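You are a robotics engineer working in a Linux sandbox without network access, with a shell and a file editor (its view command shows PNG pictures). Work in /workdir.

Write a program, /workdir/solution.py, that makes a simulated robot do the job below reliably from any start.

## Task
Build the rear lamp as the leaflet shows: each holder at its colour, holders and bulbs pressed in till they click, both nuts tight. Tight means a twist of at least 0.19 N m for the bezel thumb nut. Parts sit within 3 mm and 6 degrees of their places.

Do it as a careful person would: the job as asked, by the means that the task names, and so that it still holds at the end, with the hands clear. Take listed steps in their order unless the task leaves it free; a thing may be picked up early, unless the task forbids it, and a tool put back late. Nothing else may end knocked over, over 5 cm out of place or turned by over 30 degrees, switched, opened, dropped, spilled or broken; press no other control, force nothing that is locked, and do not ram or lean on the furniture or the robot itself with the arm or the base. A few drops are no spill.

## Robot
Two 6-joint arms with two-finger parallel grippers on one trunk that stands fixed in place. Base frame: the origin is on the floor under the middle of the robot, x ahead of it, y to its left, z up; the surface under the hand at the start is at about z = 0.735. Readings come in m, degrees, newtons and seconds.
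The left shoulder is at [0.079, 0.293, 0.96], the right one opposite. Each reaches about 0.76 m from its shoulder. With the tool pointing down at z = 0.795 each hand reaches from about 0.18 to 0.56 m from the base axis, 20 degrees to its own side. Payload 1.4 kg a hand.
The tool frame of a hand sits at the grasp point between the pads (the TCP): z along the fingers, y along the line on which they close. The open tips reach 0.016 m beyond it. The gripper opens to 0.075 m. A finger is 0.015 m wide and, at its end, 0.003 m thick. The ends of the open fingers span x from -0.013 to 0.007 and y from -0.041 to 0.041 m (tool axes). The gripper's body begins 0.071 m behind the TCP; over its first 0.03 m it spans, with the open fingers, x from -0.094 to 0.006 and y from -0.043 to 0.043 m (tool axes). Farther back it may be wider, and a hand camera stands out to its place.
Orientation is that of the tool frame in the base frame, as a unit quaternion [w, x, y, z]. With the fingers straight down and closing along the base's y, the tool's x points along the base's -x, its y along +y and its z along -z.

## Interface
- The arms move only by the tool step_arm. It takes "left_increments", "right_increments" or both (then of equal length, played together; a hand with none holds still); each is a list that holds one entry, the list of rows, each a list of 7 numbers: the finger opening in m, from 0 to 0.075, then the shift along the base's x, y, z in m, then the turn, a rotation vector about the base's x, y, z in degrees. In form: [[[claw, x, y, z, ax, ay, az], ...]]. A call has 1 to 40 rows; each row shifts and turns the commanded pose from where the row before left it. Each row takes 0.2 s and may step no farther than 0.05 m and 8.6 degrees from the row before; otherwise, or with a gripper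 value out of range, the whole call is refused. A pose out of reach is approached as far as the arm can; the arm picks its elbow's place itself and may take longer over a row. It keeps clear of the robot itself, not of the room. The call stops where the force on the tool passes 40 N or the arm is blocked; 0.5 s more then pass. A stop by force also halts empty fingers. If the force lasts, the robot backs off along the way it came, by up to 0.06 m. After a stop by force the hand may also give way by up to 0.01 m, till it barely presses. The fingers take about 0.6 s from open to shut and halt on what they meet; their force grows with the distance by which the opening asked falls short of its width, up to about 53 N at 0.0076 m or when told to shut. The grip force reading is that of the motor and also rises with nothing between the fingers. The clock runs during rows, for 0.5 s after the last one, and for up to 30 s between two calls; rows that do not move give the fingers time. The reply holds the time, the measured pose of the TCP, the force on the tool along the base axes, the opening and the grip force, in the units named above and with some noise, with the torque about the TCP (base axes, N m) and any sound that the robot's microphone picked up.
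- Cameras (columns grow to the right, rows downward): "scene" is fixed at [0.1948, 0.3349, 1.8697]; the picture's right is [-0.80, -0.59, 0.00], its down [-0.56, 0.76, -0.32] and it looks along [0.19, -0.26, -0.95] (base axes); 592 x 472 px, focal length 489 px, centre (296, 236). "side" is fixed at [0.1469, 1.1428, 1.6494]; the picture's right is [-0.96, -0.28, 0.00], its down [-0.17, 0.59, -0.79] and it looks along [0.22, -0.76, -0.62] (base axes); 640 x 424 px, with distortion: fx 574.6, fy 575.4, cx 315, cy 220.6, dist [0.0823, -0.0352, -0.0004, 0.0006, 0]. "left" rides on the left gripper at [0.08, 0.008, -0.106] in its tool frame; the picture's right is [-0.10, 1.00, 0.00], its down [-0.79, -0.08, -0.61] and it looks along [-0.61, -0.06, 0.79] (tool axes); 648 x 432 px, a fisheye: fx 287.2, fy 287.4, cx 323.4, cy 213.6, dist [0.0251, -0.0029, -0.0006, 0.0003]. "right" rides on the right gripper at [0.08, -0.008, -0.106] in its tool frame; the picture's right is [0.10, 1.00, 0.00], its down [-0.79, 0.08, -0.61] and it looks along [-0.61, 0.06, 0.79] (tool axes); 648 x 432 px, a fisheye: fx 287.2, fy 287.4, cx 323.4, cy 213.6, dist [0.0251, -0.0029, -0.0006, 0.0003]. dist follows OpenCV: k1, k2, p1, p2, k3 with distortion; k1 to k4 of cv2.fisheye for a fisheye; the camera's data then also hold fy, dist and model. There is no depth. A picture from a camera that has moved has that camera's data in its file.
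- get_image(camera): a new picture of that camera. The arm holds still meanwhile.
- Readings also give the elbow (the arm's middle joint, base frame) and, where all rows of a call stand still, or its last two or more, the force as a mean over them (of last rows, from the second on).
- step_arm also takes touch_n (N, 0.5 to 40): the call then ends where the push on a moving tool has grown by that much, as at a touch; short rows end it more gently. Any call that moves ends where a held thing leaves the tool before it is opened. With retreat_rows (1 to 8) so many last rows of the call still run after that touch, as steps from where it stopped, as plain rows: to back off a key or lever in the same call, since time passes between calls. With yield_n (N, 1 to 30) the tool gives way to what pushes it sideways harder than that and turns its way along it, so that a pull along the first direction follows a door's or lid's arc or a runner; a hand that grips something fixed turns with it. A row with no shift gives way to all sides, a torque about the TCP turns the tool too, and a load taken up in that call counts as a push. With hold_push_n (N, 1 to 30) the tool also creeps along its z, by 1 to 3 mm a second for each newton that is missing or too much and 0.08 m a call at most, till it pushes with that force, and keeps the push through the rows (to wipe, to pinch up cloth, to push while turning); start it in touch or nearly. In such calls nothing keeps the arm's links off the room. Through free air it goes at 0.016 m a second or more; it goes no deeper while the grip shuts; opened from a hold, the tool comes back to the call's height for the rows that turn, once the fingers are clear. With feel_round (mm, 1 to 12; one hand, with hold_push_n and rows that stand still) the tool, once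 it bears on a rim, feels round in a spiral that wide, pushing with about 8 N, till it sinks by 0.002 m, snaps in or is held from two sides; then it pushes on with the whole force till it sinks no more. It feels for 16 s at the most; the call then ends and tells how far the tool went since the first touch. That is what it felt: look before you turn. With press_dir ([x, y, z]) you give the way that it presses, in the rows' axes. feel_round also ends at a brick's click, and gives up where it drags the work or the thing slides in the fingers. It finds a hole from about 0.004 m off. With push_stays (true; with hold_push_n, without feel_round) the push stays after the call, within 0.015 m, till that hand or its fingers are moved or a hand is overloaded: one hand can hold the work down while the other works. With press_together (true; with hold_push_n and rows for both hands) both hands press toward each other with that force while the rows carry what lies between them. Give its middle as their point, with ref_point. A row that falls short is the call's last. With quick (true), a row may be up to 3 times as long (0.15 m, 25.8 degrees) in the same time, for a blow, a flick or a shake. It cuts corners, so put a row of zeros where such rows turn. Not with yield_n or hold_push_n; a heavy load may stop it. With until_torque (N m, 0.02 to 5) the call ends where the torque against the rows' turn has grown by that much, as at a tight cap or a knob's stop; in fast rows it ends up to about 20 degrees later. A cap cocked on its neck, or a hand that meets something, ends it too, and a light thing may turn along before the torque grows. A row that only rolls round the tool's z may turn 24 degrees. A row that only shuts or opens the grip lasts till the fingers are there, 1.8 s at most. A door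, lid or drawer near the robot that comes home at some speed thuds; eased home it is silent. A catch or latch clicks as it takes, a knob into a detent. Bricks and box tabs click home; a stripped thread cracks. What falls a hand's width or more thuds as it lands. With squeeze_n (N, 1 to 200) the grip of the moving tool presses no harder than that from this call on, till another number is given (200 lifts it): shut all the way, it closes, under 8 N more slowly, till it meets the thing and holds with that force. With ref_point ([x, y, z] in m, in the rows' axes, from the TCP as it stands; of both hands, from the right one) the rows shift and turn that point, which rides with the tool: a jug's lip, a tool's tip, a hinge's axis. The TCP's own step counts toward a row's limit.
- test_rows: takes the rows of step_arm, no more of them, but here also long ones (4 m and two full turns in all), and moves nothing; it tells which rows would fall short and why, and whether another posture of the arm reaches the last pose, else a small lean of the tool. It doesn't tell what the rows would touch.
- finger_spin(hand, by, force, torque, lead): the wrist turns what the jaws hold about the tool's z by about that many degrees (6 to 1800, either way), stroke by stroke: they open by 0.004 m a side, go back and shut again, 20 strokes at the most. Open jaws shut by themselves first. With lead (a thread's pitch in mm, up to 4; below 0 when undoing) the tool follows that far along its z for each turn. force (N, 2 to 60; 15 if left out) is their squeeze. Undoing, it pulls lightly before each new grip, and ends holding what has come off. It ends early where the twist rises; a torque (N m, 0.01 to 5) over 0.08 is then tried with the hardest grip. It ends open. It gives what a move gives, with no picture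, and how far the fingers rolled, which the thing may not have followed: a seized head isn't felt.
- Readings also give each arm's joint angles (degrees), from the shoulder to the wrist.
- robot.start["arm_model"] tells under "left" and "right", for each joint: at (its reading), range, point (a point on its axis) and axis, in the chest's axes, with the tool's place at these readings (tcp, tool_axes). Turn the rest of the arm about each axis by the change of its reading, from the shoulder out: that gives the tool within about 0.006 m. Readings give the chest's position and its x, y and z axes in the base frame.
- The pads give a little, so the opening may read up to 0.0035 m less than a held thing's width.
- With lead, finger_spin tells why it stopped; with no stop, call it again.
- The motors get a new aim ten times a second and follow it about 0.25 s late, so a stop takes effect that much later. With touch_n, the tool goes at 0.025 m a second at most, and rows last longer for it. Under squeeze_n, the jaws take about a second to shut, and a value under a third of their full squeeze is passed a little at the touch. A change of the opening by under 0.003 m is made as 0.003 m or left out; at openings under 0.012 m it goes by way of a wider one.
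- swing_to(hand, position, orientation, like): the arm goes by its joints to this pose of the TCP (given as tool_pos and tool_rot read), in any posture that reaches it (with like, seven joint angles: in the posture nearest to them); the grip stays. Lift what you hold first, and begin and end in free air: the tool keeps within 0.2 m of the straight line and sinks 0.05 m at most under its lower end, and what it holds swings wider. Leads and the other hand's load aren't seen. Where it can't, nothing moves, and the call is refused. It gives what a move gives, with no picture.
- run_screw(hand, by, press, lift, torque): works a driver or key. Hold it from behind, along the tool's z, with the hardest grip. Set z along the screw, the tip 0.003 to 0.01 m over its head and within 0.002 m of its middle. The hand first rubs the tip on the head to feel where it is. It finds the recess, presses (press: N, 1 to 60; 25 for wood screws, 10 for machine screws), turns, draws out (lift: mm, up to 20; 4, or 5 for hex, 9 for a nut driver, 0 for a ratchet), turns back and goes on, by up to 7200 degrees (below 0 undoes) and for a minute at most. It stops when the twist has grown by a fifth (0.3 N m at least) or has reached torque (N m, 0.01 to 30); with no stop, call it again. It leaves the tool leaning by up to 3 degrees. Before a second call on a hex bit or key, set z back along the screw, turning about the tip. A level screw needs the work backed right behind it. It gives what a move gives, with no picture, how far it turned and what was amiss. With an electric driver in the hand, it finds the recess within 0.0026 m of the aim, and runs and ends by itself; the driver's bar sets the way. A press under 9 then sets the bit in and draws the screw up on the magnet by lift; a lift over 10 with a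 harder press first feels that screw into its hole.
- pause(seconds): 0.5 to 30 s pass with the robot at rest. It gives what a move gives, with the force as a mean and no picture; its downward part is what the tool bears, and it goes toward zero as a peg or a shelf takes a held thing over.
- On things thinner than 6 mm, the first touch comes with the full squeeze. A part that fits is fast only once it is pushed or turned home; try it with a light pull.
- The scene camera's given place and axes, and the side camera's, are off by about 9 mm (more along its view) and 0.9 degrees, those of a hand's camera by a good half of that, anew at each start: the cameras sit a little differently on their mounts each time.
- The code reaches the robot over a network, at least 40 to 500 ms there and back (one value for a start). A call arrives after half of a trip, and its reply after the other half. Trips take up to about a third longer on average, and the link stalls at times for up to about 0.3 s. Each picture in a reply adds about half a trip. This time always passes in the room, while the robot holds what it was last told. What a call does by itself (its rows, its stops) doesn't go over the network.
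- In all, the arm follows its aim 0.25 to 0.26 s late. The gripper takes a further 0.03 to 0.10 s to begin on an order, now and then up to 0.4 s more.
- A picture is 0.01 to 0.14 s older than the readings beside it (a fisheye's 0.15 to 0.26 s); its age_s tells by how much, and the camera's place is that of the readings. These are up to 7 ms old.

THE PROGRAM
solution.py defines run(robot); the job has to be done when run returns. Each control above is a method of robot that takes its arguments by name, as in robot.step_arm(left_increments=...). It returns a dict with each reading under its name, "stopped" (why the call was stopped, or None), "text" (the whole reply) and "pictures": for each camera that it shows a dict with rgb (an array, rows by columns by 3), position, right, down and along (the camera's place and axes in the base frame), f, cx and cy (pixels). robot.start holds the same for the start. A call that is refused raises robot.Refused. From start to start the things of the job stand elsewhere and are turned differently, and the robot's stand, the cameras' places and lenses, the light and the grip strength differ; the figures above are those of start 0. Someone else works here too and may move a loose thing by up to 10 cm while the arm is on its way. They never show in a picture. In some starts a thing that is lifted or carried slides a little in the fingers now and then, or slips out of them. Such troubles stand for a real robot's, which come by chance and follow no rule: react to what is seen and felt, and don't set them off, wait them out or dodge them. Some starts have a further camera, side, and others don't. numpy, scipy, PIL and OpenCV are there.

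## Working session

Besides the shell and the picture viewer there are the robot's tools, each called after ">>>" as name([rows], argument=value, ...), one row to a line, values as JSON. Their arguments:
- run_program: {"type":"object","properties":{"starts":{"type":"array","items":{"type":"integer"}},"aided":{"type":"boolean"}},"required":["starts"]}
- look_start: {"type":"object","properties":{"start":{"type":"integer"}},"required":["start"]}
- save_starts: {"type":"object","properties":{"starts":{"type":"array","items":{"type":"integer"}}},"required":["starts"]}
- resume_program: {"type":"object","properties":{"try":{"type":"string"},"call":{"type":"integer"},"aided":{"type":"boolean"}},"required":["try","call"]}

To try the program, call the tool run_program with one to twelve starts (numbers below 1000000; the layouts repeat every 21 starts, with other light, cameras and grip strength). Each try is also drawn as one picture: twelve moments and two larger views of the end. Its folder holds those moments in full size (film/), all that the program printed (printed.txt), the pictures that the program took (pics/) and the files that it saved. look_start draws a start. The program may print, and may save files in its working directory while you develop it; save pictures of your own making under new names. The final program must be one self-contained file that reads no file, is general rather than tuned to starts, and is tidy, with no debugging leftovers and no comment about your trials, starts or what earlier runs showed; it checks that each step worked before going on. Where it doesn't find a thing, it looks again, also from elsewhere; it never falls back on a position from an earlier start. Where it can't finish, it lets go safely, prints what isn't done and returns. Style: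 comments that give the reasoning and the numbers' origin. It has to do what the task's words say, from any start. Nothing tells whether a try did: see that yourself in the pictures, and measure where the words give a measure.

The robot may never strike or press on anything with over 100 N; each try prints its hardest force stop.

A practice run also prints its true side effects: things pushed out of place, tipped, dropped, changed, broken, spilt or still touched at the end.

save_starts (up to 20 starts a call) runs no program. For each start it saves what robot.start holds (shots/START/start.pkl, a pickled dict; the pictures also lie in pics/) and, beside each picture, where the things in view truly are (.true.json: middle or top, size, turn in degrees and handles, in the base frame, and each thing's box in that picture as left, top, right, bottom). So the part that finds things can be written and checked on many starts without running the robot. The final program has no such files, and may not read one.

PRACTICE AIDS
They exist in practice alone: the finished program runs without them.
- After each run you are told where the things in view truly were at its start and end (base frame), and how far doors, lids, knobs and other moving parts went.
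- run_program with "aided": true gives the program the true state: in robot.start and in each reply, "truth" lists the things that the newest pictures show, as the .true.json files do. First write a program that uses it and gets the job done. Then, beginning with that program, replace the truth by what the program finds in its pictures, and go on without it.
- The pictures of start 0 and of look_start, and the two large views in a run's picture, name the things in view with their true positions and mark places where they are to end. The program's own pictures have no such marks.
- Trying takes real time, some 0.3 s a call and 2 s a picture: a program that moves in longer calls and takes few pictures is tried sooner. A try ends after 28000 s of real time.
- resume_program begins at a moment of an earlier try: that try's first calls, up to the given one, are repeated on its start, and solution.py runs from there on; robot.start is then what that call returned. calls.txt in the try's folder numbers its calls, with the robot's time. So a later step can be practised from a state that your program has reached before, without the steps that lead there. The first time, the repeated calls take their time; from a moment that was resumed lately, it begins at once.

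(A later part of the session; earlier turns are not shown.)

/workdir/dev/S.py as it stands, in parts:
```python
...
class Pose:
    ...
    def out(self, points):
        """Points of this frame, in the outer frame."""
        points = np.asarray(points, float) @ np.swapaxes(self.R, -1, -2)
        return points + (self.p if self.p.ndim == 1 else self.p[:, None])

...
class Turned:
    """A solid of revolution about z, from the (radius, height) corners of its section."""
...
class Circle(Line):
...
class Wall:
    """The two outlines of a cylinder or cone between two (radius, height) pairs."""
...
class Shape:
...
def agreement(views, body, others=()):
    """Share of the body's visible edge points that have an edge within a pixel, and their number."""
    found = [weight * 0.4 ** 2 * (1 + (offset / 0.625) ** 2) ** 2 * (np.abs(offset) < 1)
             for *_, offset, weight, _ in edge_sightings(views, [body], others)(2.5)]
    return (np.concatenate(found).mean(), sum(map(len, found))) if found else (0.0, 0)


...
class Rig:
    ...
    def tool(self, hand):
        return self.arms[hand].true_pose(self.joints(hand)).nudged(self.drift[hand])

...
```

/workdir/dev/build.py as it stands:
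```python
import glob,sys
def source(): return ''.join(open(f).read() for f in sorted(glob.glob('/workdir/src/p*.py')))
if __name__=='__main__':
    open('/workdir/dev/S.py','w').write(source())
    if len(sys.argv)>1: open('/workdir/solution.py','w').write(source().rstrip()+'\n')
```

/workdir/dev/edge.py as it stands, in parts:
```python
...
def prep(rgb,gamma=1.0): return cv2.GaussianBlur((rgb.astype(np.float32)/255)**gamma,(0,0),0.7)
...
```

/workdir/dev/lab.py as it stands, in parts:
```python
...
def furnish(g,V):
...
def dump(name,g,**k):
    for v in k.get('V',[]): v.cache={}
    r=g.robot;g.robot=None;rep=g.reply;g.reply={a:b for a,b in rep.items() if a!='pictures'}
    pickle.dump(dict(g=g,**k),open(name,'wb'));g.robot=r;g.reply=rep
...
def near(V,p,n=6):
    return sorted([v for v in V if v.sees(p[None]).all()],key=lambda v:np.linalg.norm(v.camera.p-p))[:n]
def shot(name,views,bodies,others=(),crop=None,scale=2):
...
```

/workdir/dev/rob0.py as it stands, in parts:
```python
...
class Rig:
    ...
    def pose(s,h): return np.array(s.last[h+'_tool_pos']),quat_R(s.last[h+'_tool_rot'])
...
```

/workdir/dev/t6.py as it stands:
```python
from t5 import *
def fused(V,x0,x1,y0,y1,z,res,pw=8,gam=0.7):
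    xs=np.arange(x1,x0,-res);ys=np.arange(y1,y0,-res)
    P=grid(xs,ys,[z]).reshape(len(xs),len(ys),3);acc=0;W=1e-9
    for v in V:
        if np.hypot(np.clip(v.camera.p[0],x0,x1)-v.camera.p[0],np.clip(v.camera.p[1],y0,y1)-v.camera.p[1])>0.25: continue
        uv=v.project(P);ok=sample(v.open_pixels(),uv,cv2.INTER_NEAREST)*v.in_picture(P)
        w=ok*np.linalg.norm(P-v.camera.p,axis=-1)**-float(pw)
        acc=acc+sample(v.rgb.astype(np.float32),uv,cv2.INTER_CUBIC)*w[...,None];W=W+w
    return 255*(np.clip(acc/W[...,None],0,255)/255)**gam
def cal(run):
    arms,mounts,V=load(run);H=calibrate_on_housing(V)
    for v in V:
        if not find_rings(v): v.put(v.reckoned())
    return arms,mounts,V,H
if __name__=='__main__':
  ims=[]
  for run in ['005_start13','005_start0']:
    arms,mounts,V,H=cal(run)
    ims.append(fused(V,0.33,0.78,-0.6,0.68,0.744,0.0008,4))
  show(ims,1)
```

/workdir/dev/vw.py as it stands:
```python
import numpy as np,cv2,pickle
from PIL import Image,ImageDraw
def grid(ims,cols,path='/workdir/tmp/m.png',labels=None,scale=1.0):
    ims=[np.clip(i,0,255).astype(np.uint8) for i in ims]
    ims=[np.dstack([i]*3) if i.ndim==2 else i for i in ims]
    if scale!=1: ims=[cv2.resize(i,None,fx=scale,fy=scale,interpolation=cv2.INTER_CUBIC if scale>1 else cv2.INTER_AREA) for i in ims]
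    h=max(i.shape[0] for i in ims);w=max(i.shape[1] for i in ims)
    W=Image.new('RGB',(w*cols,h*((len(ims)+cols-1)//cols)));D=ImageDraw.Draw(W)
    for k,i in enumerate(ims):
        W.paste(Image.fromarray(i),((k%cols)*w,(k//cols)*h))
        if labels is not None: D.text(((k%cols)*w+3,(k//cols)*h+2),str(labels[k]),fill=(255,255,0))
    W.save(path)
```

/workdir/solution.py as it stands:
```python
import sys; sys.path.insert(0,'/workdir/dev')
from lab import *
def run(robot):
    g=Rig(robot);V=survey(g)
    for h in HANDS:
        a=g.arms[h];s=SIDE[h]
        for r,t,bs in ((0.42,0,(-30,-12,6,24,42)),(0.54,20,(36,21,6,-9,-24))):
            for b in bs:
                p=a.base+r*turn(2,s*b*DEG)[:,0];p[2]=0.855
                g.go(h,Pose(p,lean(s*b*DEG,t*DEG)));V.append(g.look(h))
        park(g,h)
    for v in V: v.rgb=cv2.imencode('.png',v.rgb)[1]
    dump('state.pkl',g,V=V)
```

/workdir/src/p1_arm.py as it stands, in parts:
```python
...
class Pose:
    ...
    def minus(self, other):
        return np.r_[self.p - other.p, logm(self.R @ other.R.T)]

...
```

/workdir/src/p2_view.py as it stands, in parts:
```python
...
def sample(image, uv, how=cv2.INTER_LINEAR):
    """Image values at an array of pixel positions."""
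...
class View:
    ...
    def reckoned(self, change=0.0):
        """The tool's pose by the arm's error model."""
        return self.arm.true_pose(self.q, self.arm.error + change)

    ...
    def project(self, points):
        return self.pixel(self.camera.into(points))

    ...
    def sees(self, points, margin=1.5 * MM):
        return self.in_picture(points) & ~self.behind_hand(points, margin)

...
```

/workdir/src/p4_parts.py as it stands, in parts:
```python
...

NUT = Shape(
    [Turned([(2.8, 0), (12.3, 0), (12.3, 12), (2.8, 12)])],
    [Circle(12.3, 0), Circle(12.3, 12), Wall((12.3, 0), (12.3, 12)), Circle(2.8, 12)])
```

>>> run_program(starts=[106,107,108,109,110,111,112,113,114,115,116])

```text
start 106: the program ran to its end; ended at 174 s after 116 calls; force stops 0; side effects: none; picture: runs/010_start106/film.png
truly, at the start (base frame, m): rear lamp housing middle [0.481, 0.084, 0.771], turned -90.0 degrees; reflector cup middle [0.496, 0.544, 0.757], turned -180.0 degrees; amber lens middle [0.584, 0.468, 0.763], turned 180.0 degrees; reflector cup middle [0.479, 0.443, 0.757], turned 172.0 degrees; red lens middle [0.584, 0.316, 0.763], turned 180.0 degrees; reflector cup middle [0.732, 0.328, 0.748], turned 159.0 degrees; red lens middle [0.584, 0.544, 0.763], turned -180.0 degrees; reflector cup middle [0.461, 0.342, 0.757], turned 176.0 degrees; clear lens middle [0.584, 0.392, 0.763], turned -180.0 degrees; lamp bezel middle [0.637, 0.052, 0.761], turned -88.0 degrees; orange bulb holder middle [0.514, -0.109, 0.746], turned 93.0 degrees; amber flasher bulb middle [0.535, -0.262, 0.768], turned 0.0 degrees; red bulb holder middle [0.402, -0.297, 0.747], turned -23.0 degrees; clear signal bulb middle [0.535, -0.414, 0.768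], turned 0.0 degrees; blue bulb holder middle [0.431, -0.547, 0.747], turned 49.0 degrees; clear signal bulb middle [0.535, -0.338, 0.768], turned 0.0 degrees
truly, at the end (base frame, m): rear lamp housing middle [0.481, 0.084, 0.771], turned -90.0 degrees; reflector cup middle [0.496, 0.544, 0.757], turned -180.0 degrees; amber lens middle [0.584, 0.468, 0.763], turned 180.0 degrees; reflector cup middle [0.479, 0.443, 0.757], turned 172.0 degrees; red lens middle [0.584, 0.316, 0.763], turned 180.0 degrees; reflector cup middle [0.732, 0.328, 0.748], turned 159.0 degrees; red lens middle [0.584, 0.544, 0.763], turned -180.0 degrees; reflector cup middle [0.461, 0.342, 0.757], turned 176.0 degrees; clear lens middle [0.584, 0.392, 0.763], turned -180.0 degrees; lamp bezel middle [0.637, 0.052, 0.761], turned -88.0 degrees; orange bulb holder middle [0.514, -0.109, 0.746], turned 93.0 degrees; amber flasher bulb middle [0.535, -0.262, 0.768], turned 0.0 degrees; red bulb holder middle [0.402, -0.297, 0.747], turned -23.0 degrees; clear signal bulb middle [0.535, -0.414, 0.768], turned 0.0 degrees; blue bulb holder middle [0.431, -0.547, 0.747], turned 49.0 degrees; clear signal bulb middle [0.535, -0.338, 0.768], turned 0.0 degrees

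start 107: the program ran to its end; ended at 169 s after 116 calls; force stops 0; side effects: none; picture: runs/010_start107/film.png
truly, at the start (base frame, m): rear lamp housing middle [0.424, -0.096, 0.771], turned -101.0 degrees; reflector cup middle [0.401, 0.401, 0.756], turned -6.0 degrees; amber lens middle [0.534, 0.299, 0.763], turned 180.0 degrees; reflector cup middle [0.446, 0.3, 0.757], turned 180.0 degrees; red lens middle [0.672, 0.236, 0.754], turned -133.0 degrees; reflector cup middle [0.524, 0.141, 0.757], turned 69.0 degrees; red lens middle [0.572, 0.416, 0.759], turned -110.0 degrees; reflector cup middle [0.445, 0.148, 0.757], turned 180.0 degrees; clear lens middle [0.511, 0.222, 0.763], turned 9.0 degrees; lamp bezel middle [0.565, -0.089, 0.761], turned -92.0 degrees; orange bulb holder middle [0.406, -0.339, 0.755], turned 42.0 degrees; amber flasher bulb middle [0.485, -0.412, 0.768], turned 0.0 degrees; red bulb holder middle [0.433, -0.488, 0.76], turned 0.0 degrees; clear signal bulb middle [0.522, -0.576, 0.754], turned -157.0 degrees; blue bulb holder middle [0.38, -0.512, 0.747], turned 101.0 degrees; clear signal bulb middle [0.511, -0.484, 0.754], turned 172.0 degrees
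truly, at the end (base frame, m): rear lamp housing middle [0.424, -0.096, 0.771], turned -101.0 degrees; reflector cup middle [0.401, 0.401, 0.756], turned -6.0 degrees; amber lens middle [0.534, 0.299, 0.763], turned 180.0 degrees; reflector cup middle [0.446, 0.3, 0.757], turned 180.0 degrees; red lens middle [0.672, 0.236, 0.754], turned -133.0 degrees; reflector cup middle [0.524, 0.141, 0.757], turned 69.0 degrees; red lens middle [0.572, 0.416, 0.759], turned -110.0 degrees; reflector cup middle [0.445, 0.148, 0.757], turned 180.0 degrees; clear lens middle [0.511, 0.222, 0.763], turned 9.0 degrees; lamp bezel middle [0.565, -0.089, 0.761], turned -92.0 degrees; orange bulb holder middle [0.406, -0.339, 0.755], turned 42.0 degrees; amber flasher bulb middle [0.485, -0.412, 0.768], turned 0.0 degrees; red bulb holder middle [0.433, -0.488, 0.76], turned 0.0 degrees; clear signal bulb middle [0.522, -0.576, 0.754], turned -157.0 degrees; blue bulb holder middle [0.38, -0.512, 0.747], turned 101.0 degrees; clear signal bulb middle [0.511, -0.484, 0.754], turned 172.0 degrees

start 108: the program ran to its end; ended at 163 s after 116 calls; force stops 0; side effects: none; picture: runs/010_start108/film.png
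truly, at the start (base frame, m): rear lamp housing middle [0.5, 0.115, 0.771], turned -90.0 degrees; reflector cup middle [0.457, 0.642, 0.754], turned -144.0 degrees; amber lens middle [0.629, 0.518, 0.76], turned -79.0 degrees; reflector cup middle [0.469, 0.523, 0.757], turned -54.0 degrees; red lens middle [0.566, 0.364, 0.763], turned 179.0 degrees; reflector cup middle [0.479, 0.443, 0.757], turned 179.0 degrees; red lens middle [0.566, 0.606, 0.763], turned 70.0 degrees; reflector cup middle [0.462, 0.341, 0.757], turned 76.0 degrees; clear lens middle [0.567, 0.44, 0.763], turned 179.0 degrees; lamp bezel middle [0.633, 0.128, 0.761], turned -86.0 degrees; orange bulb holder middle [0.414, -0.176, 0.747], turned -167.0 degrees; amber flasher bulb middle [0.535, -0.212, 0.768], turned 0.0 degrees; red bulb holder middle [0.483, -0.288, 0.76], turned 0.0 degrees; clear signal bulb middle [0.583, -0.411, 0.749], turned 130.0 degrees; blue bulb holder middle [0.521, -0.442, 0.747], turned 120.0 degrees; clear signal bulb middle [0.535, -0.288, 0.768], turned 0.0 degrees
truly, at the end (base frame, m): rear lamp housing middle [0.5, 0.115, 0.771], turned -90.0 degrees; reflector cup middle [0.457, 0.642, 0.754], turned -144.0 degrees; amber lens middle [0.629, 0.518, 0.76], turned -79.0 degrees; reflector cup middle [0.469, 0.523, 0.757], turned -54.0 degrees; red lens middle [0.566, 0.364, 0.763], turned 179.0 degrees; reflector cup middle [0.479, 0.443, 0.757], turned 179.0 degrees; red lens middle [0.566, 0.606, 0.763], turned 70.0 degrees; reflector cup middle [0.462, 0.341, 0.757], turned 76.0 degrees; clear lens middle [0.567, 0.44, 0.763], turned 179.0 degrees; lamp bezel middle [0.633, 0.128, 0.761], turned -86.0 degrees; orange bulb holder middle [0.414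, -0.176, 0.747], turned -167.0 degrees; amber flasher bulb middle [0.535, -0.212, 0.768], turned 0.0 degrees; red bulb holder middle [0.483, -0.288, 0.76], turned 0.0 degrees; clear signal bulb middle [0.583, -0.411, 0.749], turned 130.0 degrees; blue bulb holder middle [0.521, -0.442, 0.747], turned 120.0 degrees; clear signal bulb middle [0.535, -0.288, 0.768], turned 0.0 degrees

start 109: the program ran to its end; ended at 209 s after 116 calls; force stops 0; side effects: none; picture: runs/010_start109/film.png
truly, at the start (base frame, m): rear lamp housing middle [0.497, 0.083, 0.771], turned -92.0 degrees; reflector cup middle [0.439, 0.57, 0.754], turned -80.0 degrees; amber lens middle [0.584, 0.468, 0.763], turned 180.0 degrees; reflector cup middle [0.484, 0.467, 0.757], turned 0.0 degrees; red lens middle [0.599, 0.293, 0.763], turned 4.0 degrees; reflector cup middle [0.496, 0.392, 0.757], turned 180.0 degrees; red lens middle [0.613, 0.556, 0.763], turned 119.0 degrees; reflector cup middle [0.496, 0.316, 0.757], turned -180.0 degrees; clear lens middle [0.701, 0.382, 0.754], turned -50.0 degrees; lamp bezel middle [0.625, 0.056, 0.761], turned -87.0 degrees; orange bulb holder middle [0.486, -0.184, 0.76], turned -1.0 degrees; amber flasher bulb middle [0.537, -0.262, 0.768], turned -1.0 degrees; red bulb holder middle [0.433, -0.368, 0.747], turned -144.0 degrees; clear signal bulb middle [0.562, -0.41, 0.754], turned 179.0 degrees; blue bulb holder middle [0.381, -0.493, 0.747], turned -152.0 degrees; clear signal bulb middle [0.507, -0.359, 0.768], turned -32.0 degrees
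truly, at the end (base frame, m): rear lamp housing middle [0.497, 0.083, 0.771], turned -92.0 degrees; reflector cup middle [0.439, 0.57, 0.754], turned -80.0 degrees; amber lens middle [0.584, 0.468, 0.763], turned 180.0 degrees; reflector cup middle [0.484, 0.467, 0.757], turned 0.0 degrees; red lens middle [0.599, 0.293, 0.763], turned 4.0 degrees; reflector cup middle [0.496, 0.392, 0.757], turned 180.0 degrees; red lens middle [0.613, 0.556, 0.763], turned 119.0 degrees; reflector cup middle [0.496, 0.316, 0.757], turned -180.0 degrees; clear lens middle [0.701, 0.382, 0.754], turned -50.0 degrees; lamp bezel middle [0.625, 0.056, 0.761], turned -87.0 degrees; orange bulb holder middle [0.486, -0.184, 0.76], turned -1.0 degrees; amber flasher bulb middle [0.537, -0.262, 0.768], turned -1.0 degrees; red bulb holder middle [0.433, -0.368, 0.747], turned -144.0 degrees; clear signal bulb middle [0.562, -0.41, 0.754], turned 179.0 degrees; blue bulb holder middle [0.381, -0.493, 0.747], turned -152.0 degrees; clear signal bulb middle [0.507, -0.359, 0.768], turned -32.0 degrees

start 110: the program ran to its end; ended at 194 s after 116 calls; force stops 0; side effects: none; picture: runs/010_start110/film.png
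truly, at the start (base frame, m): rear lamp housing middle [0.461, 0.051, 0.771], turned -86.0 degrees; reflector cup middle [0.485, 0.561, 0.757], turned -127.0 degrees; amber lens middle [0.553, 0.472, 0.763], turned -89.0 degrees; reflector cup middle [0.405, 0.523, 0.757], turned 2.0 degrees; red lens middle [0.563, 0.288, 0.761], turned 7.0 degrees; reflector cup middle [0.658, 0.356, 0.748], turned 17.0 degrees; red lens middle [0.582, 0.577, 0.759], turned 179.0 degrees; reflector cup middle [0.536, 0.379, 0.757], turned 28.0 degrees; clear lens middle [0.433, 0.439, 0.763], turned 103.0 degrees; lamp bezel middle [0.572, 0.056, 0.761], turned -90.0 degrees; orange bulb holder middle [0.366, -0.249, 0.747], turned 33.0 degrees; amber flasher bulb middle [0.485, -0.262, 0.768], turned 0.0 degrees; red bulb holder middle [0.385, -0.389, 0.746], turned -173.0 degrees; clear signal bulb middle [0.485, -0.414, 0.768], turned 0.0 degrees; blue bulb holder middle [0.443, -0.477, 0.746], turned -114.0 degrees; clear signal bulb middle [0.485, -0.338, 0.768], turned 0.0 degrees
truly, at the end (base frame, m): rear lamp housing middle [0.461, 0.051, 0.771], turned -86.0 degrees; reflector cup middle [0.485, 0.561, 0.757], turned -127.0 degrees; amber lens middle [0.553, 0.472, 0.763], turned -89.0 degrees; reflector cup middle [0.405, 0.523, 0.757], turned 2.0 degrees; red lens middle [0.563, 0.288, 0.761], turned 7.0 degrees; reflector cup middle [0.658, 0.356, 0.748], turned 17.0 degrees; red lens middle [0.582, 0.577, 0.759], turned 179.0 degrees; reflector cup middle [0.536, 0.379, 0.757], turned 28.0 degrees; clear lens middle [0.433, 0.439, 0.763], turned 103.0 degrees; lamp bezel middle [0.572, 0.056, 0.761], turned -90.0 degrees; orange bulb holder middle [0.366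, -0.249, 0.747], turned 33.0 degrees; amber flasher bulb middle [0.485, -0.262, 0.768], turned 0.0 degrees; red bulb holder middle [0.385, -0.389, 0.746], turned -173.0 degrees; clear signal bulb middle [0.485, -0.414, 0.768], turned 0.0 degrees; blue bulb holder middle [0.443, -0.477, 0.746], turned -114.0 degrees; clear signal bulb middle [0.485, -0.338, 0.768], turned 0.0 degrees

start 111: the program ran to its end; ended at 154 s after 116 calls; force stops 0; side effects: none; picture: runs/010_start111/film.png
truly, at the start (base frame, m): rear lamp housing middle [0.497, 0.084, 0.771], turned -91.0 degrees; reflector cup middle [0.496, 0.544, 0.757], turned -180.0 degrees; amber lens middle [0.584, 0.468, 0.763], turned -180.0 degrees; reflector cup middle [0.496, 0.468, 0.757], turned -180.0 degrees; red lens middle [0.718, 0.422, 0.754], turned -110.0 degrees; reflector cup middle [0.496, 0.392, 0.757], turned -180.0 degrees; red lens middle [0.584, 0.544, 0.763], turned -180.0 degrees; reflector cup middle [0.496, 0.316, 0.757], turned -180.0 degrees; clear lens middle [0.574, 0.331, 0.763], turned -13.0 degrees; lamp bezel middle [0.61, 0.075, 0.761], turned -88.0 degrees; orange bulb holder middle [0.483, -0.186, 0.76], turned 0.0 degrees; amber flasher bulb middle [0.535, -0.262, 0.768], turned 0.0 degrees; red bulb holder middle [0.483, -0.338, 0.76], turned 0.0 degrees; clear signal bulb middle [0.567, -0.401, 0.754], turned 34.0 degrees; blue bulb holder middle [0.436, -0.44, 0.746], turned 180.0 degrees; clear signal bulb middle [0.535, -0.338, 0.768], turned 0.0 degrees
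truly, at the end (base frame, m): rear lamp housing middle [0.497, 0.084, 0.771], turned -91.0 degrees; reflector cup middle [0.496, 0.544, 0.757], turned -180.0 degrees; amber lens middle [0.584, 0.468, 0.763], turned -180.0 degrees; reflector cup middle [0.496, 0.468, 0.757], turned -180.0 degrees; red lens middle [0.718, 0.422, 0.754], turned -110.0 degrees; reflector cup middle [0.496, 0.392, 0.757], turned -180.0 degrees; red lens middle [0.584, 0.544, 0.763], turned -180.0 degrees; reflector cup middle [0.496, 0.316, 0.757], turned -180.0 degrees; clear lens middle [0.574, 0.331, 0.763], turned -13.0 degrees; lamp bezel middle [0.61, 0.075, 0.761], turned -88.0 degrees; orange bulb holder middle [0.483, -0.186, 0.76], turned 0.0 degrees; amber flasher bulb middle [0.535, -0.262, 0.768], turned 0.0 degrees; red bulb holder middle [0.483, -0.338, 0.76], turned 0.0 degrees; clear signal bulb middle [0.567, -0.401, 0.754], turned 34.0 degrees; blue bulb holder middle [0.436, -0.44, 0.746], turned 180.0 degrees; clear signal bulb middle [0.535, -0.338, 0.768], turned 0.0 degrees

start 112: the program ran to its end; ended at 175 s after 116 calls; force stops 0; side effects: none; picture: runs/010_start112/film.png
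truly, at the start (base frame, m): rear lamp housing middle [0.456, 0.132, 0.771], turned -92.0 degrees; reflector cup middle [0.393, 0.603, 0.755], turned 125.0 degrees; amber lens middle [0.534, 0.518, 0.763], turned 180.0 degrees; reflector cup middle [0.446, 0.518, 0.757], turned 180.0 degrees; red lens middle [0.534, 0.366, 0.763], turned 180.0 degrees; reflector cup middle [0.446, 0.442, 0.757], turned 180.0 degrees; red lens middle [0.566, 0.59, 0.763], turned -89.0 degrees; reflector cup middle [0.446, 0.366, 0.757], turned 180.0 degrees; clear lens middle [0.631, 0.345, 0.754], turned -9.0 degrees; lamp bezel middle [0.57, 0.115, 0.761], turned -90.0 degrees; orange bulb holder middle [0.365, -0.165, 0.747], turned 151.0 degrees; amber flasher bulb middle [0.485, -0.212, 0.768], turned 0.0 degrees; red bulb holder middle [0.393, -0.276, 0.749], turned -124.0 degrees; clear signal bulb middle [0.525, -0.353, 0.754], turned -40.0 degrees; blue bulb holder middle [0.402, -0.428, 0.746], turned -87.0 degrees; clear signal bulb middle [0.485, -0.288, 0.768], turned 0.0 degrees
truly, at the end (base frame, m): rear lamp housing middle [0.456, 0.132, 0.771], turned -92.0 degrees; reflector cup middle [0.393, 0.603, 0.755], turned 125.0 degrees; amber lens middle [0.534, 0.518, 0.763], turned 180.0 degrees; reflector cup middle [0.446, 0.518, 0.757], turned 180.0 degrees; red lens middle [0.534, 0.366, 0.763], turned 180.0 degrees; reflector cup middle [0.446, 0.442, 0.757], turned 180.0 degrees; red lens middle [0.566, 0.59, 0.763], turned -89.0 degrees; reflector cup middle [0.446, 0.366, 0.757], turned 180.0 degrees; clear lens middle [0.631, 0.345, 0.754], turned -9.0 degrees; lamp bezel middle [0.57, 0.115, 0.761], turned -90.0 degrees; orange bulb holder middle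 [0.365, -0.165, 0.747], turned 151.0 degrees; amber flasher bulb middle [0.485, -0.212, 0.768], turned 0.0 degrees; red bulb holder middle [0.393, -0.276, 0.749], turned -124.0 degrees; clear signal bulb middle [0.525, -0.353, 0.754], turned -40.0 degrees; blue bulb holder middle [0.402, -0.428, 0.746], turned -87.0 degrees; clear signal bulb middle [0.485, -0.288, 0.768], turned 0.0 degrees

start 113: the program ran to its end; ended at 154 s after 116 calls; force stops 0; side effects: none; picture: runs/010_start113/film.png
truly, at the start (base frame, m): rear lamp housing middle [0.445, -0.031, 0.771], turned 97.0 degrees; reflector cup middle [0.399, 0.488, 0.754], turned -85.0 degrees; amber lens middle [0.594, 0.344, 0.76], turned 11.0 degrees; reflector cup middle [0.431, 0.399, 0.757], turned 157.0 degrees; red lens middle [0.534, 0.216, 0.763], turned -180.0 degrees; reflector cup middle [0.614, 0.24, 0.748], turned -173.0 degrees; red lens middle [0.492, 0.495, 0.76], turned -4.0 degrees; reflector cup middle [0.446, 0.216, 0.757], turned 180.0 degrees; clear lens middle [0.433, 0.289, 0.763], turned 97.0 degrees; lamp bezel middle [0.596, -0.029, 0.761], turned -90.0 degrees; orange bulb holder middle [0.437, -0.293, 0.76], turned 4.0 degrees; amber flasher bulb middle [0.495, -0.365, 0.768], turned 4.0 degrees; red bulb holder middle [0.448, -0.445, 0.76], turned 4.0 degrees; clear signal bulb middle [0.542, -0.524, 0.754], turned 37.0 degrees; blue bulb holder middle [0.395, -0.534, 0.747], turned -130.0 degrees; clear signal bulb middle [0.542, -0.46, 0.754], turned -124.0 degrees
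truly, at the end (base frame, m): rear lamp housing middle [0.445, -0.031, 0.771], turned 97.0 degrees; reflector cup middle [0.399, 0.488, 0.754], turned -85.0 degrees; amber lens middle [0.594, 0.344, 0.76], turned 11.0 degrees; reflector cup middle [0.431, 0.399, 0.757], turned 157.0 degrees; red lens middle [0.534, 0.216, 0.763], turned -180.0 degrees; reflector cup middle [0.614, 0.24, 0.748], turned -173.0 degrees; red lens middle [0.492, 0.495, 0.76], turned -4.0 degrees; reflector cup middle [0.446, 0.216, 0.757], turned 180.0 degrees; clear lens middle [0.433, 0.289, 0.763], turned 97.0 degrees; lamp bezel middle [0.596, -0.029, 0.761], turned -90.0 degrees; orange bulb holder middle [0.437, -0.293, 0.76], turned 4.0 degrees; amber flasher bulb middle [0.495, -0.365, 0.768], turned 4.0 degrees; red bulb holder middle [0.448, -0.445, 0.76], turned 4.0 degrees; clear signal bulb middle [0.542, -0.524, 0.754], turned 37.0 degrees; blue bulb holder middle [0.395, -0.534, 0.747], turned -130.0 degrees; clear signal bulb middle [0.542, -0.46, 0.754], turned -124.0 degrees

start 114: the program ran to its end; ended at 175 s after 116 calls; force stops 0; side effects: none; picture: runs/010_start114/film.png
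truly, at the start (base frame, m): rear lamp housing middle [0.474, 0.067, 0.771], turned -86.0 degrees; reflector cup middle [0.479, 0.553, 0.757], turned -75.0 degrees; amber lens middle [0.599, 0.475, 0.763], turned -179.0 degrees; reflector cup middle [0.511, 0.473, 0.757], turned -179.0 degrees; red lens middle [0.749, 0.372, 0.754], turned -93.0 degrees; reflector cup middle [0.513, 0.397, 0.757], turned -179.0 degrees; red lens middle [0.628, 0.559, 0.763], turned -126.0 degrees; reflector cup middle [0.514, 0.321, 0.757], turned -179.0 degrees; clear lens middle [0.624, 0.305, 0.763], turned -81.0 degrees; lamp bezel middle [0.617, 0.064, 0.761], turned -89.0 degrees; orange bulb holder middle [0.487, -0.175, 0.76], turned 3.0 degrees; amber flasher bulb middle [0.542, -0.248, 0.768], turned 3.0 degrees; red bulb holder middle [0.494, -0.327, 0.76], turned 3.0 degrees; clear signal bulb middle [0.577, -0.487, 0.745], turned 100.0 degrees; blue bulb holder middle [0.515, -0.509, 0.747], turned 124.0 degrees; clear signal bulb middle [0.546, -0.324, 0.768], turned 3.0 degrees
truly, at the end (base frame, m): rear lamp housing middle [0.474, 0.067, 0.771], turned -86.0 degrees; reflector cup middle [0.479, 0.553, 0.757], turned -75.0 degrees; amber lens middle [0.599, 0.475, 0.763], turned -179.0 degrees; reflector cup middle [0.511, 0.473, 0.757], turned -179.0 degrees; red lens middle [0.749, 0.372, 0.754], turned -93.0 degrees; reflector cup middle [0.513, 0.397, 0.757], turned -179.0 degrees; red lens middle [0.628, 0.559, 0.763], turned -126.0 degrees; reflector cup middle [0.514, 0.321, 0.757], turned -179.0 degrees; clear lens middle [0.624, 0.305, 0.763], turned -81.0 degrees; lamp bezel middle [0.617, 0.064, 0.761], turned -89.0 degrees; orange bulb holder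 middle [0.487, -0.175, 0.76], turned 3.0 degrees; amber flasher bulb middle [0.542, -0.248, 0.768], turned 3.0 degrees; red bulb holder middle [0.494, -0.327, 0.76], turned 3.0 degrees; clear signal bulb middle [0.577, -0.487, 0.745], turned 100.0 degrees; blue bulb holder middle [0.515, -0.509, 0.747], turned 124.0 degrees; clear signal bulb middle [0.546, -0.324, 0.768], turned 3.0 degrees

start 115: the program ran to its end; ended at 161 s after 116 calls; force stops 0; side effects: none; picture: runs/010_start115/film.png
truly, at the start (base frame, m): rear lamp housing middle [0.506, 0.014, 0.771], turned -88.0 degrees; reflector cup middle [0.435, 0.492, 0.753], turned -110.0 degrees; amber lens middle [0.584, 0.418, 0.763], turned 180.0 degrees; reflector cup middle [0.511, 0.471, 0.757], turned -95.0 degrees; red lens middle [0.478, 0.35, 0.763], turned -47.0 degrees; reflector cup middle [0.694, 0.254, 0.748], turned 134.0 degrees; red lens middle [0.601, 0.516, 0.763], turned 135.0 degrees; reflector cup middle [0.496, 0.266, 0.757], turned 180.0 degrees; clear lens middle [0.584, 0.342, 0.763], turned -180.0 degrees; lamp bezel middle [0.636, 0.002, 0.761], turned -82.0 degrees; orange bulb holder middle [0.397, -0.19, 0.747], turned 11.0 degrees; amber flasher bulb middle [0.535, -0.312, 0.768], turned 0.0 degrees; red bulb holder middle [0.4, -0.396, 0.747], turned -36.0 degrees; clear signal bulb middle [0.575, -0.439, 0.754], turned -38.0 degrees; blue bulb holder middle [0.483, -0.464, 0.76], turned 0.0 degrees; clear signal bulb middle [0.535, -0.388, 0.768], turned 0.0 degrees
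truly, at the end (base frame, m): rear lamp housing middle [0.506, 0.014, 0.771], turned -88.0 degrees; reflector cup middle [0.435, 0.492, 0.753], turned -110.0 degrees; amber lens middle [0.584, 0.418, 0.763], turned 180.0 degrees; reflector cup middle [0.511, 0.471, 0.757], turned -95.0 degrees; red lens middle [0.478, 0.35, 0.763], turned -47.0 degrees; reflector cup middle [0.694, 0.254, 0.748], turned 134.0 degrees; red lens middle [0.601, 0.516, 0.763], turned 135.0 degrees; reflector cup middle [0.496, 0.266, 0.757], turned 180.0 degrees; clear lens middle [0.584, 0.342, 0.763], turned -180.0 degrees; lamp bezel middle [0.636, 0.002, 0.761], turned -82.0 degrees; orange bulb holder middle [0.397, -0.19, 0.747], turned 11.0 degrees; amber flasher bulb middle [0.535, -0.312, 0.768], turned 0.0 degrees; red bulb holder middle [0.4, -0.396, 0.747], turned -36.0 degrees; clear signal bulb middle [0.575, -0.439, 0.754], turned -38.0 degrees; blue bulb holder middle [0.483, -0.464, 0.76], turned 0.0 degrees; clear signal bulb middle [0.535, -0.388, 0.768], turned 0.0 degrees

start 116: the program ran to its end; ended at 150 s after 116 calls; force stops 0; side effects: none; picture: runs/010_start116/film.png
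truly, at the start (base frame, m): rear lamp housing middle [0.509, 0.056, 0.771], turned -95.0 degrees; reflector cup middle [0.46, 0.54, 0.755], turned 29.0 degrees; amber lens middle [0.601, 0.451, 0.763], turned -179.0 degrees; reflector cup middle [0.513, 0.449, 0.757], turned -179.0 degrees; red lens middle [0.74, 0.376, 0.754], turned 21.0 degrees; reflector cup middle [0.515, 0.373, 0.757], turned -179.0 degrees; red lens middle [0.606, 0.578, 0.76], turned -167.0 degrees; reflector cup middle [0.497, 0.302, 0.757], turned -2.0 degrees; clear lens middle [0.619, 0.317, 0.763], turned -6.0 degrees; lamp bezel middle [0.62, 0.065, 0.761], turned -90.0 degrees; orange bulb holder middle [0.435, -0.176, 0.746], turned -172.0 degrees; amber flasher bulb middle [0.535, -0.262, 0.768], turned 0.0 degrees; red bulb holder middle [0.423, -0.358, 0.746], turned -133.0 degrees; clear signal bulb middle [0.568, -0.481, 0.745], turned -77.0 degrees; blue bulb holder middle [0.463, -0.482, 0.747], turned 51.0 degrees; clear signal bulb middle [0.483, -0.338, 0.768], turned 134.0 degrees
truly, at the end (base frame, m): rear lamp housing middle [0.509, 0.056, 0.771], turned -95.0 degrees; reflector cup middle [0.46, 0.54, 0.755], turned 29.0 degrees; amber lens middle [0.601, 0.451, 0.763], turned -179.0 degrees; reflector cup middle [0.513, 0.449, 0.757], turned -179.0 degrees; red lens middle [0.74, 0.376, 0.754], turned 21.0 degrees; reflector cup middle [0.515, 0.373, 0.757], turned -179.0 degrees; red lens middle [0.606, 0.578, 0.76], turned -167.0 degrees; reflector cup middle [0.497, 0.302, 0.757], turned -2.0 degrees; clear lens middle [0.619, 0.317, 0.763], turned -6.0 degrees; lamp bezel middle [0.62, 0.065, 0.761], turned -90.0 degrees; orange bulb holder middle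 [0.435, -0.176, 0.746], turned -172.0 degrees; amber flasher bulb middle [0.535, -0.262, 0.768], turned 0.0 degrees; red bulb holder middle [0.423, -0.358, 0.746], turned -133.0 degrees; clear signal bulb middle [0.568, -0.481, 0.745], turned -77.0 degrees; blue bulb holder middle [0.463, -0.482, 0.747], turned 51.0 degrees; clear signal bulb middle [0.483, -0.338, 0.768], turned 134.0 degrees
```

```bash
cd /workdir && cp solution.py dev/collect.py
mkdir -p tmp/data && cd dev && cat > prep.py <<'E'
from lab import *
import lab,glob,json
def load(s):
    d=pickle.load(open(f'/workdir/tmp/data/{s}.pkl','rb'))
    for v in d['V']: v.rgb=cv2.imdecode(v.rgb,1);v.cache={}
    T=json.load(open(f'/workdir/shots/{s%21}/pics/000_scene.true.json'))['things'];d['T']=T
    return d
if __name__=='__main__':
  lab.OUT=open('/dev/null','w')
  for f in sorted(glob.glob(f'/workdir/runs/{sys.argv[1]}_start*/state.pkl')):
    s=int(f.split('start')[1].split('/')[0]);d=pickle.load(open(f,'rb'));V=d['V'];g=d['g'];png=[v.rgb for v in V]
    for v in V: v.rgb=cv2.imdecode(v.rgb,1)
    t=time.time()
    try: B=furnish(g,V)
    except Trouble as e: print(s,e);continue
    T={t['name']:t for t in json.load(open(f'/workdir/shots/{s%21}/pics/000_scene.true.json'))['things']}
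    print(s,round(time.time()-t),'res',(np.array([v.tool.minus(v.reckoned()) for v in V])/s6).std(0),[float(round(agreement(V[::3],b,B)[0],2)) for b in B],'dH',(B[0].pose.p-T['rear lamp housing']['centre'])[:2]*1000,'dZ',(B[3].pose.p-T['lamp bezel']['centre'])[:2]*1000,flush=True)
    for v,p in zip(V,png): v.rgb=p;v.cache={}
    pickle.dump(dict(g=g,V=V,B=B),open(f'/workdir/tmp/data/{s}.pkl','wb'))
E
python3 prep.py 010
```

```text
106 15 res [0.55 0.72 0.36 0.06 0.08 0.12] [0.89, 0.68, 0.84, 0.88] dH [-5.41 -2.36] dZ [-5.93 -1.84]
107 14 res [0.52 0.7  0.29 0.07 0.08 0.1 ] [0.91, 0.84, 0.8, 0.83] dH [-4.88  3.9 ] dZ [-4.81  5.15]
108 15 res [0.8  1.04 0.67 0.11 0.13 0.15] [0.82, 0.66, 0.69, 0.78] dH [-1.72  4.49] dZ [-2.23  5.3 ]
109 15 res [0.48 0.71 0.28 0.06 0.07 0.11] [0.89, 0.66, 0.81, 0.87] dH [-0.2  -3.94] dZ [-0.47 -4.8 ]
110 15 res [0.59 0.9  0.4  0.08 0.1  0.11] [0.89, 0.59, 0.85, 0.84] dH [ 1.72 -3.37] dZ [ 1.82 -4.51]
111 15 res [0.58 0.73 0.61 0.08 0.13 0.11] [0.88, 0.81, 0.7, 0.83] dH [-10.37  -4.64] dZ [-11.04  -5.73]
112 15 res [0.69 0.81 0.32 0.08 0.09 0.14] [0.89, 0.8, 0.84, 0.86] dH [-6.53 -3.32] dZ [-7.06 -3.01]
113 14 res [0.62 0.79 0.62 0.06 0.08 0.09] [0.91, 0.79, 0.85, 0.85] dH [2.84 5.36] dZ [2.56 6.06]
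114 15 res [0.6  0.68 0.36 0.08 0.11 0.12] [0.9, 0.73, 0.7, 0.86] dH [-10.63   0.77] dZ [-10.71   0.15]
115 15 res [0.56 0.73 0.4  0.06 0.08 0.11] [0.89, 0.77, 0.8, 0.86] dH [-2.4   0.85] dZ [-2.33  0.85]
116 15 res [0.6  0.89 0.43 0.09 0.09 0.11] [0.89, 0.78, 0.77, 0.84] dH [-5.96  0.5 ] dZ [-6.07  0.31]
```

```bash
cd /workdir/dev && cat > u3.py <<'E'
from prep import *
from t6 import fused,show
ims=[];L=[int(a) for a in sys.argv[1:]]
for s in L:
    d=load(s);c=d['B'][2].pose.p
    ims.append(fused([v for v in d['V'] if v.arm.hand=='right'],c[0]-0.15,c[0]+0.17,c[1]-0.24,c[1]+0.24,0.752,0.001,16))
show(ims,3,labels=L)
E
python3 u3.py 106 107 108 109 110 111 112 113 114 115 116
```

```text
(no output)
```

View /workdir/tmp/m.png

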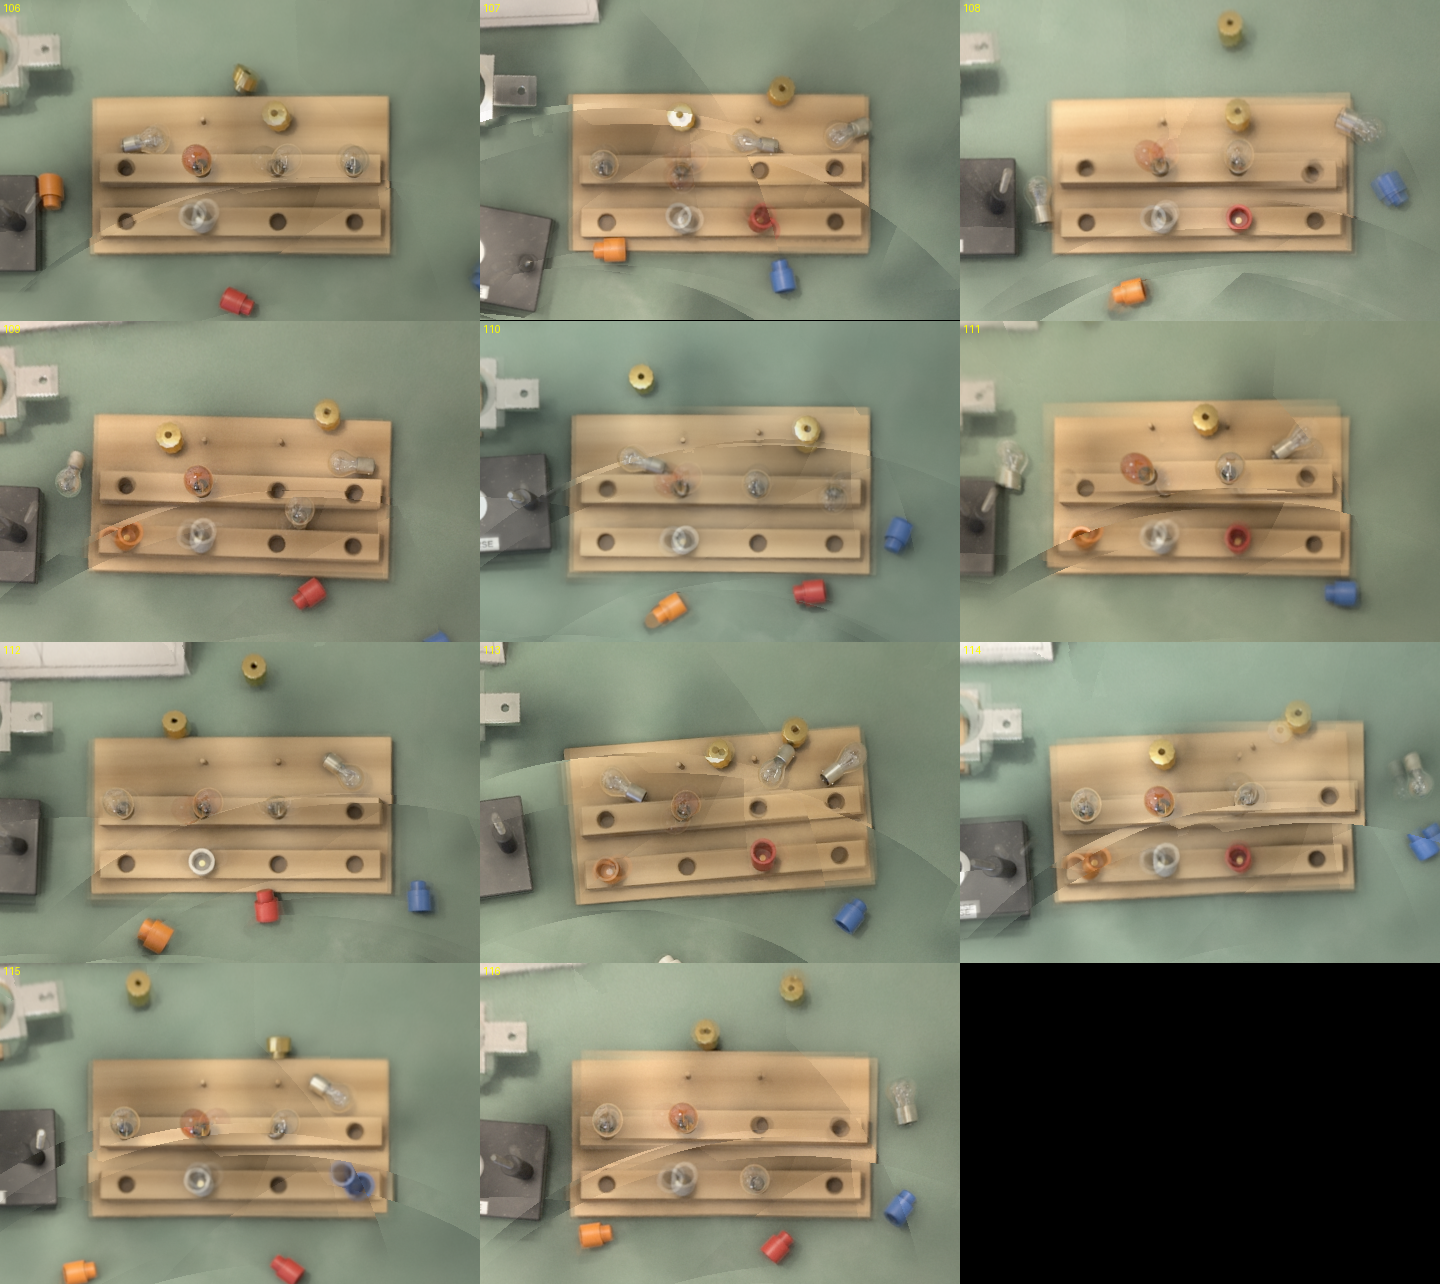

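```bash
cd /workdir/dev && cat > u4.py <<'E'
from prep import *
import vw
ims=[]
for s,u,v in [(106,243,80),(115,279,1047-963)]:
    d=load(s);c=d['B'][2].pose.p;p=np.array([c[0]+0.17-v*0.001-0.003,c[1]+0.24-u*0.001,0.747])
    ims+=shot(None,near(d['V'],p,6),[],crop=(p,30),scale=4)
vw.grid(ims,6)
E
python3 u4.py
```

```text
(no output)
```

View /workdir/tmp/m.png

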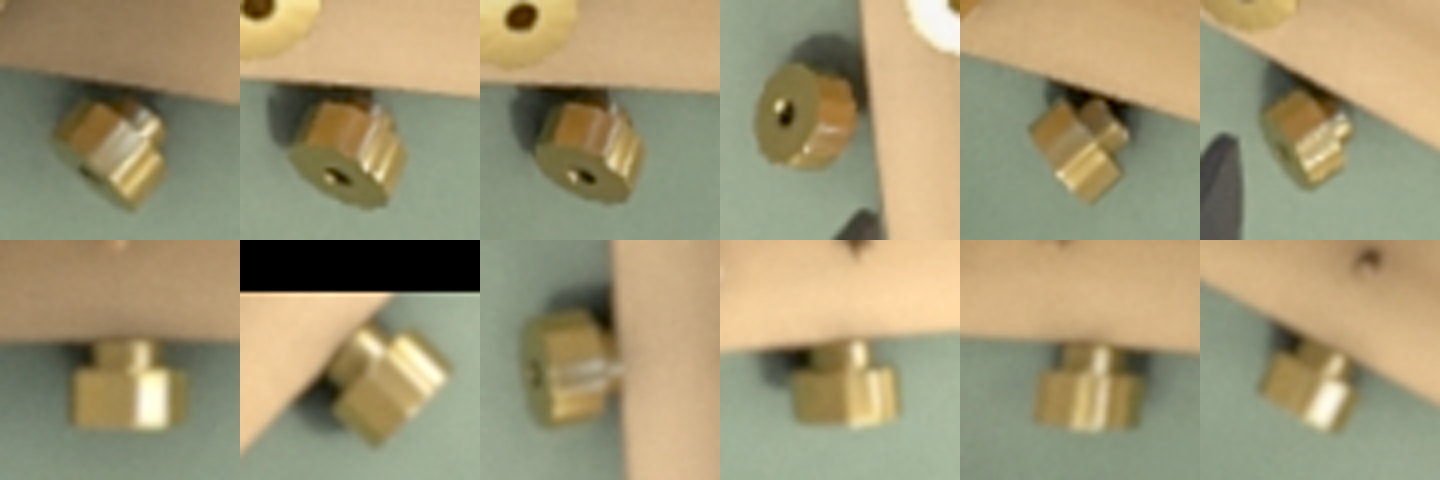

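```bash
cd /workdir && python3 - <<'E'
s=open('src/p4_parts.py').read()
a=s.index('NUT = Shape(')
s=s[:a]+'''NUT = Shape(
    [Turned([(2.8, 0), (7, 0), (7, 6), (12, 6), (12, 17), (2.8, 17)])],
    [Circle(7, 0), Wall((7, 0), (7, 6)), Circle(12, 6), Wall((12, 6), (12, 17)), Circle(12, 17), Circle(2.8, 17)])


'''
open('src/p4_parts.py','w').write(s)
E
python3 dev/build.py; cd dev && cat > u5.py <<'E'
from prep import *
import vw
D={}
def add(n,V,p,r):
    pts=p+np.random.uniform(-r,r,(40,3))
    for v in near(V,p,6):
        ok=v.sees(pts);D.setdefault(n,[]).append(sample(v.colours,v.project(pts[ok])))
nuts={106:[(276,117)],107:[(200,118),(302,90)],108:[(270,28),(278,115)],109:[(168,116),(326,93)],110:[(161,57),(326,109)],111:[(245,98)],112:[(254,25),(175,82)],114:[(201,111),(338,75)],115:[(138,25)],116:[(312,25),(226,71)]}
for s in range(106,117):
    d=load(s);V=d['V'];H,bo,ra,bz=d['B'];off=np.r_[(H.pose.p-d['T'][0]['centre'])[:2],0]
    for t in d['T']:
        if 'lamp' in t['name']: continue
        add(t['name'],V,t['centre']+off,0.012 if ('cup' in t['name'] or 'lens' in t['name']) else 0.006)
    if s!=113: add('white',V,ra.pose.out([-0.038,-0.052,0.03]),0.006)
    for u,v in nuts.get(s,[]): c=ra.pose.p;add('nut',V,np.array([c[0]+0.17-v*0.001-0.002,c[1]+0.24-u*0.001,0.752]),0.005)
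    for x in (-0.08,0,0.08): add('wood',V,ra.pose.out([x,-0.02,0.012]),0.012);add('table',V,np.array([0.36,x*3+0.2,0.735]),0.02);add('table',V,np.array([0.66,x-0.5,0.735]),0.02)
ims=[]
for n,c in D.items():
    c=np.concatenate(c);h=np.histogram2d(c[:,1],c[:,0],200,[[-1.6,0.9],[-0.5,2.0]])[0];h=cv2.GaussianBlur(h,(0,0),0.7)
    im=np.dstack([255*(h/h.max())**0.4]*3);im[128,:,2]=255;im[:,40,2]=255;im[88,::4,0]=255;im[::4,80,0]=255;ims.append(im);print(n,np.percentile(c,[10,50,90],0).T.round(2).tolist())
vw.grid(ims,7,labels=list(D))
E
python3 u5.py
```

```text
reflector cup [[0.09, 0.22, 0.38], [-0.18, 0.01, 0.18], [-0.93, -0.19, 0.19]]
amber lens [[0.55, 0.67, 0.74], [-1.2, -0.85, -0.54], [0.31, 0.56, 0.67]]
red lens [[1.09, 1.33, 1.53], [-0.27, 0.05, 0.1], [-0.06, 0.31, 0.5]]
clear lens [[0.15, 0.18, 0.19], [0.1, 0.12, 0.16], [0.22, 0.46, 0.54]]
orange bulb holder [[0.52, 0.75, 0.85], [-0.96, -0.63, -0.25], [-0.18, 0.38, 0.69]]
amber flasher bulb [[0.29, 0.46, 0.75], [-0.4, -0.16, 0.04], [-0.46, -0.11, 0.29]]
red bulb holder [[0.74, 1.15, 1.33], [-0.2, 0.02, 0.09], [-0.51, 0.13, 0.54]]
clear signal bulb [[0.15, 0.23, 0.36], [-0.19, -0.0, 0.1], [-0.36, 0.02, 0.34]]
blue bulb holder [[-0.29, -0.19, -0.05], [0.53, 0.65, 0.71], [-0.41, 0.1, 0.32]]
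white [[0.15, 0.2, 0.25], [-0.07, 0.06, 0.13], [-0.79, -0.02, 0.58]]
nut [[0.16, 0.33, 0.45], [-0.71, -0.44, -0.11], [-0.29, 0.2, 0.67]]
wood [[0.34, 0.37, 0.43], [-0.25, -0.18, -0.12], [-0.61, 0.01, 0.48]]
table [[-0.03, -0.01, 0.01], [-0.01, 0.0, 0.03], [-0.15, 0.02, 0.11]]
```

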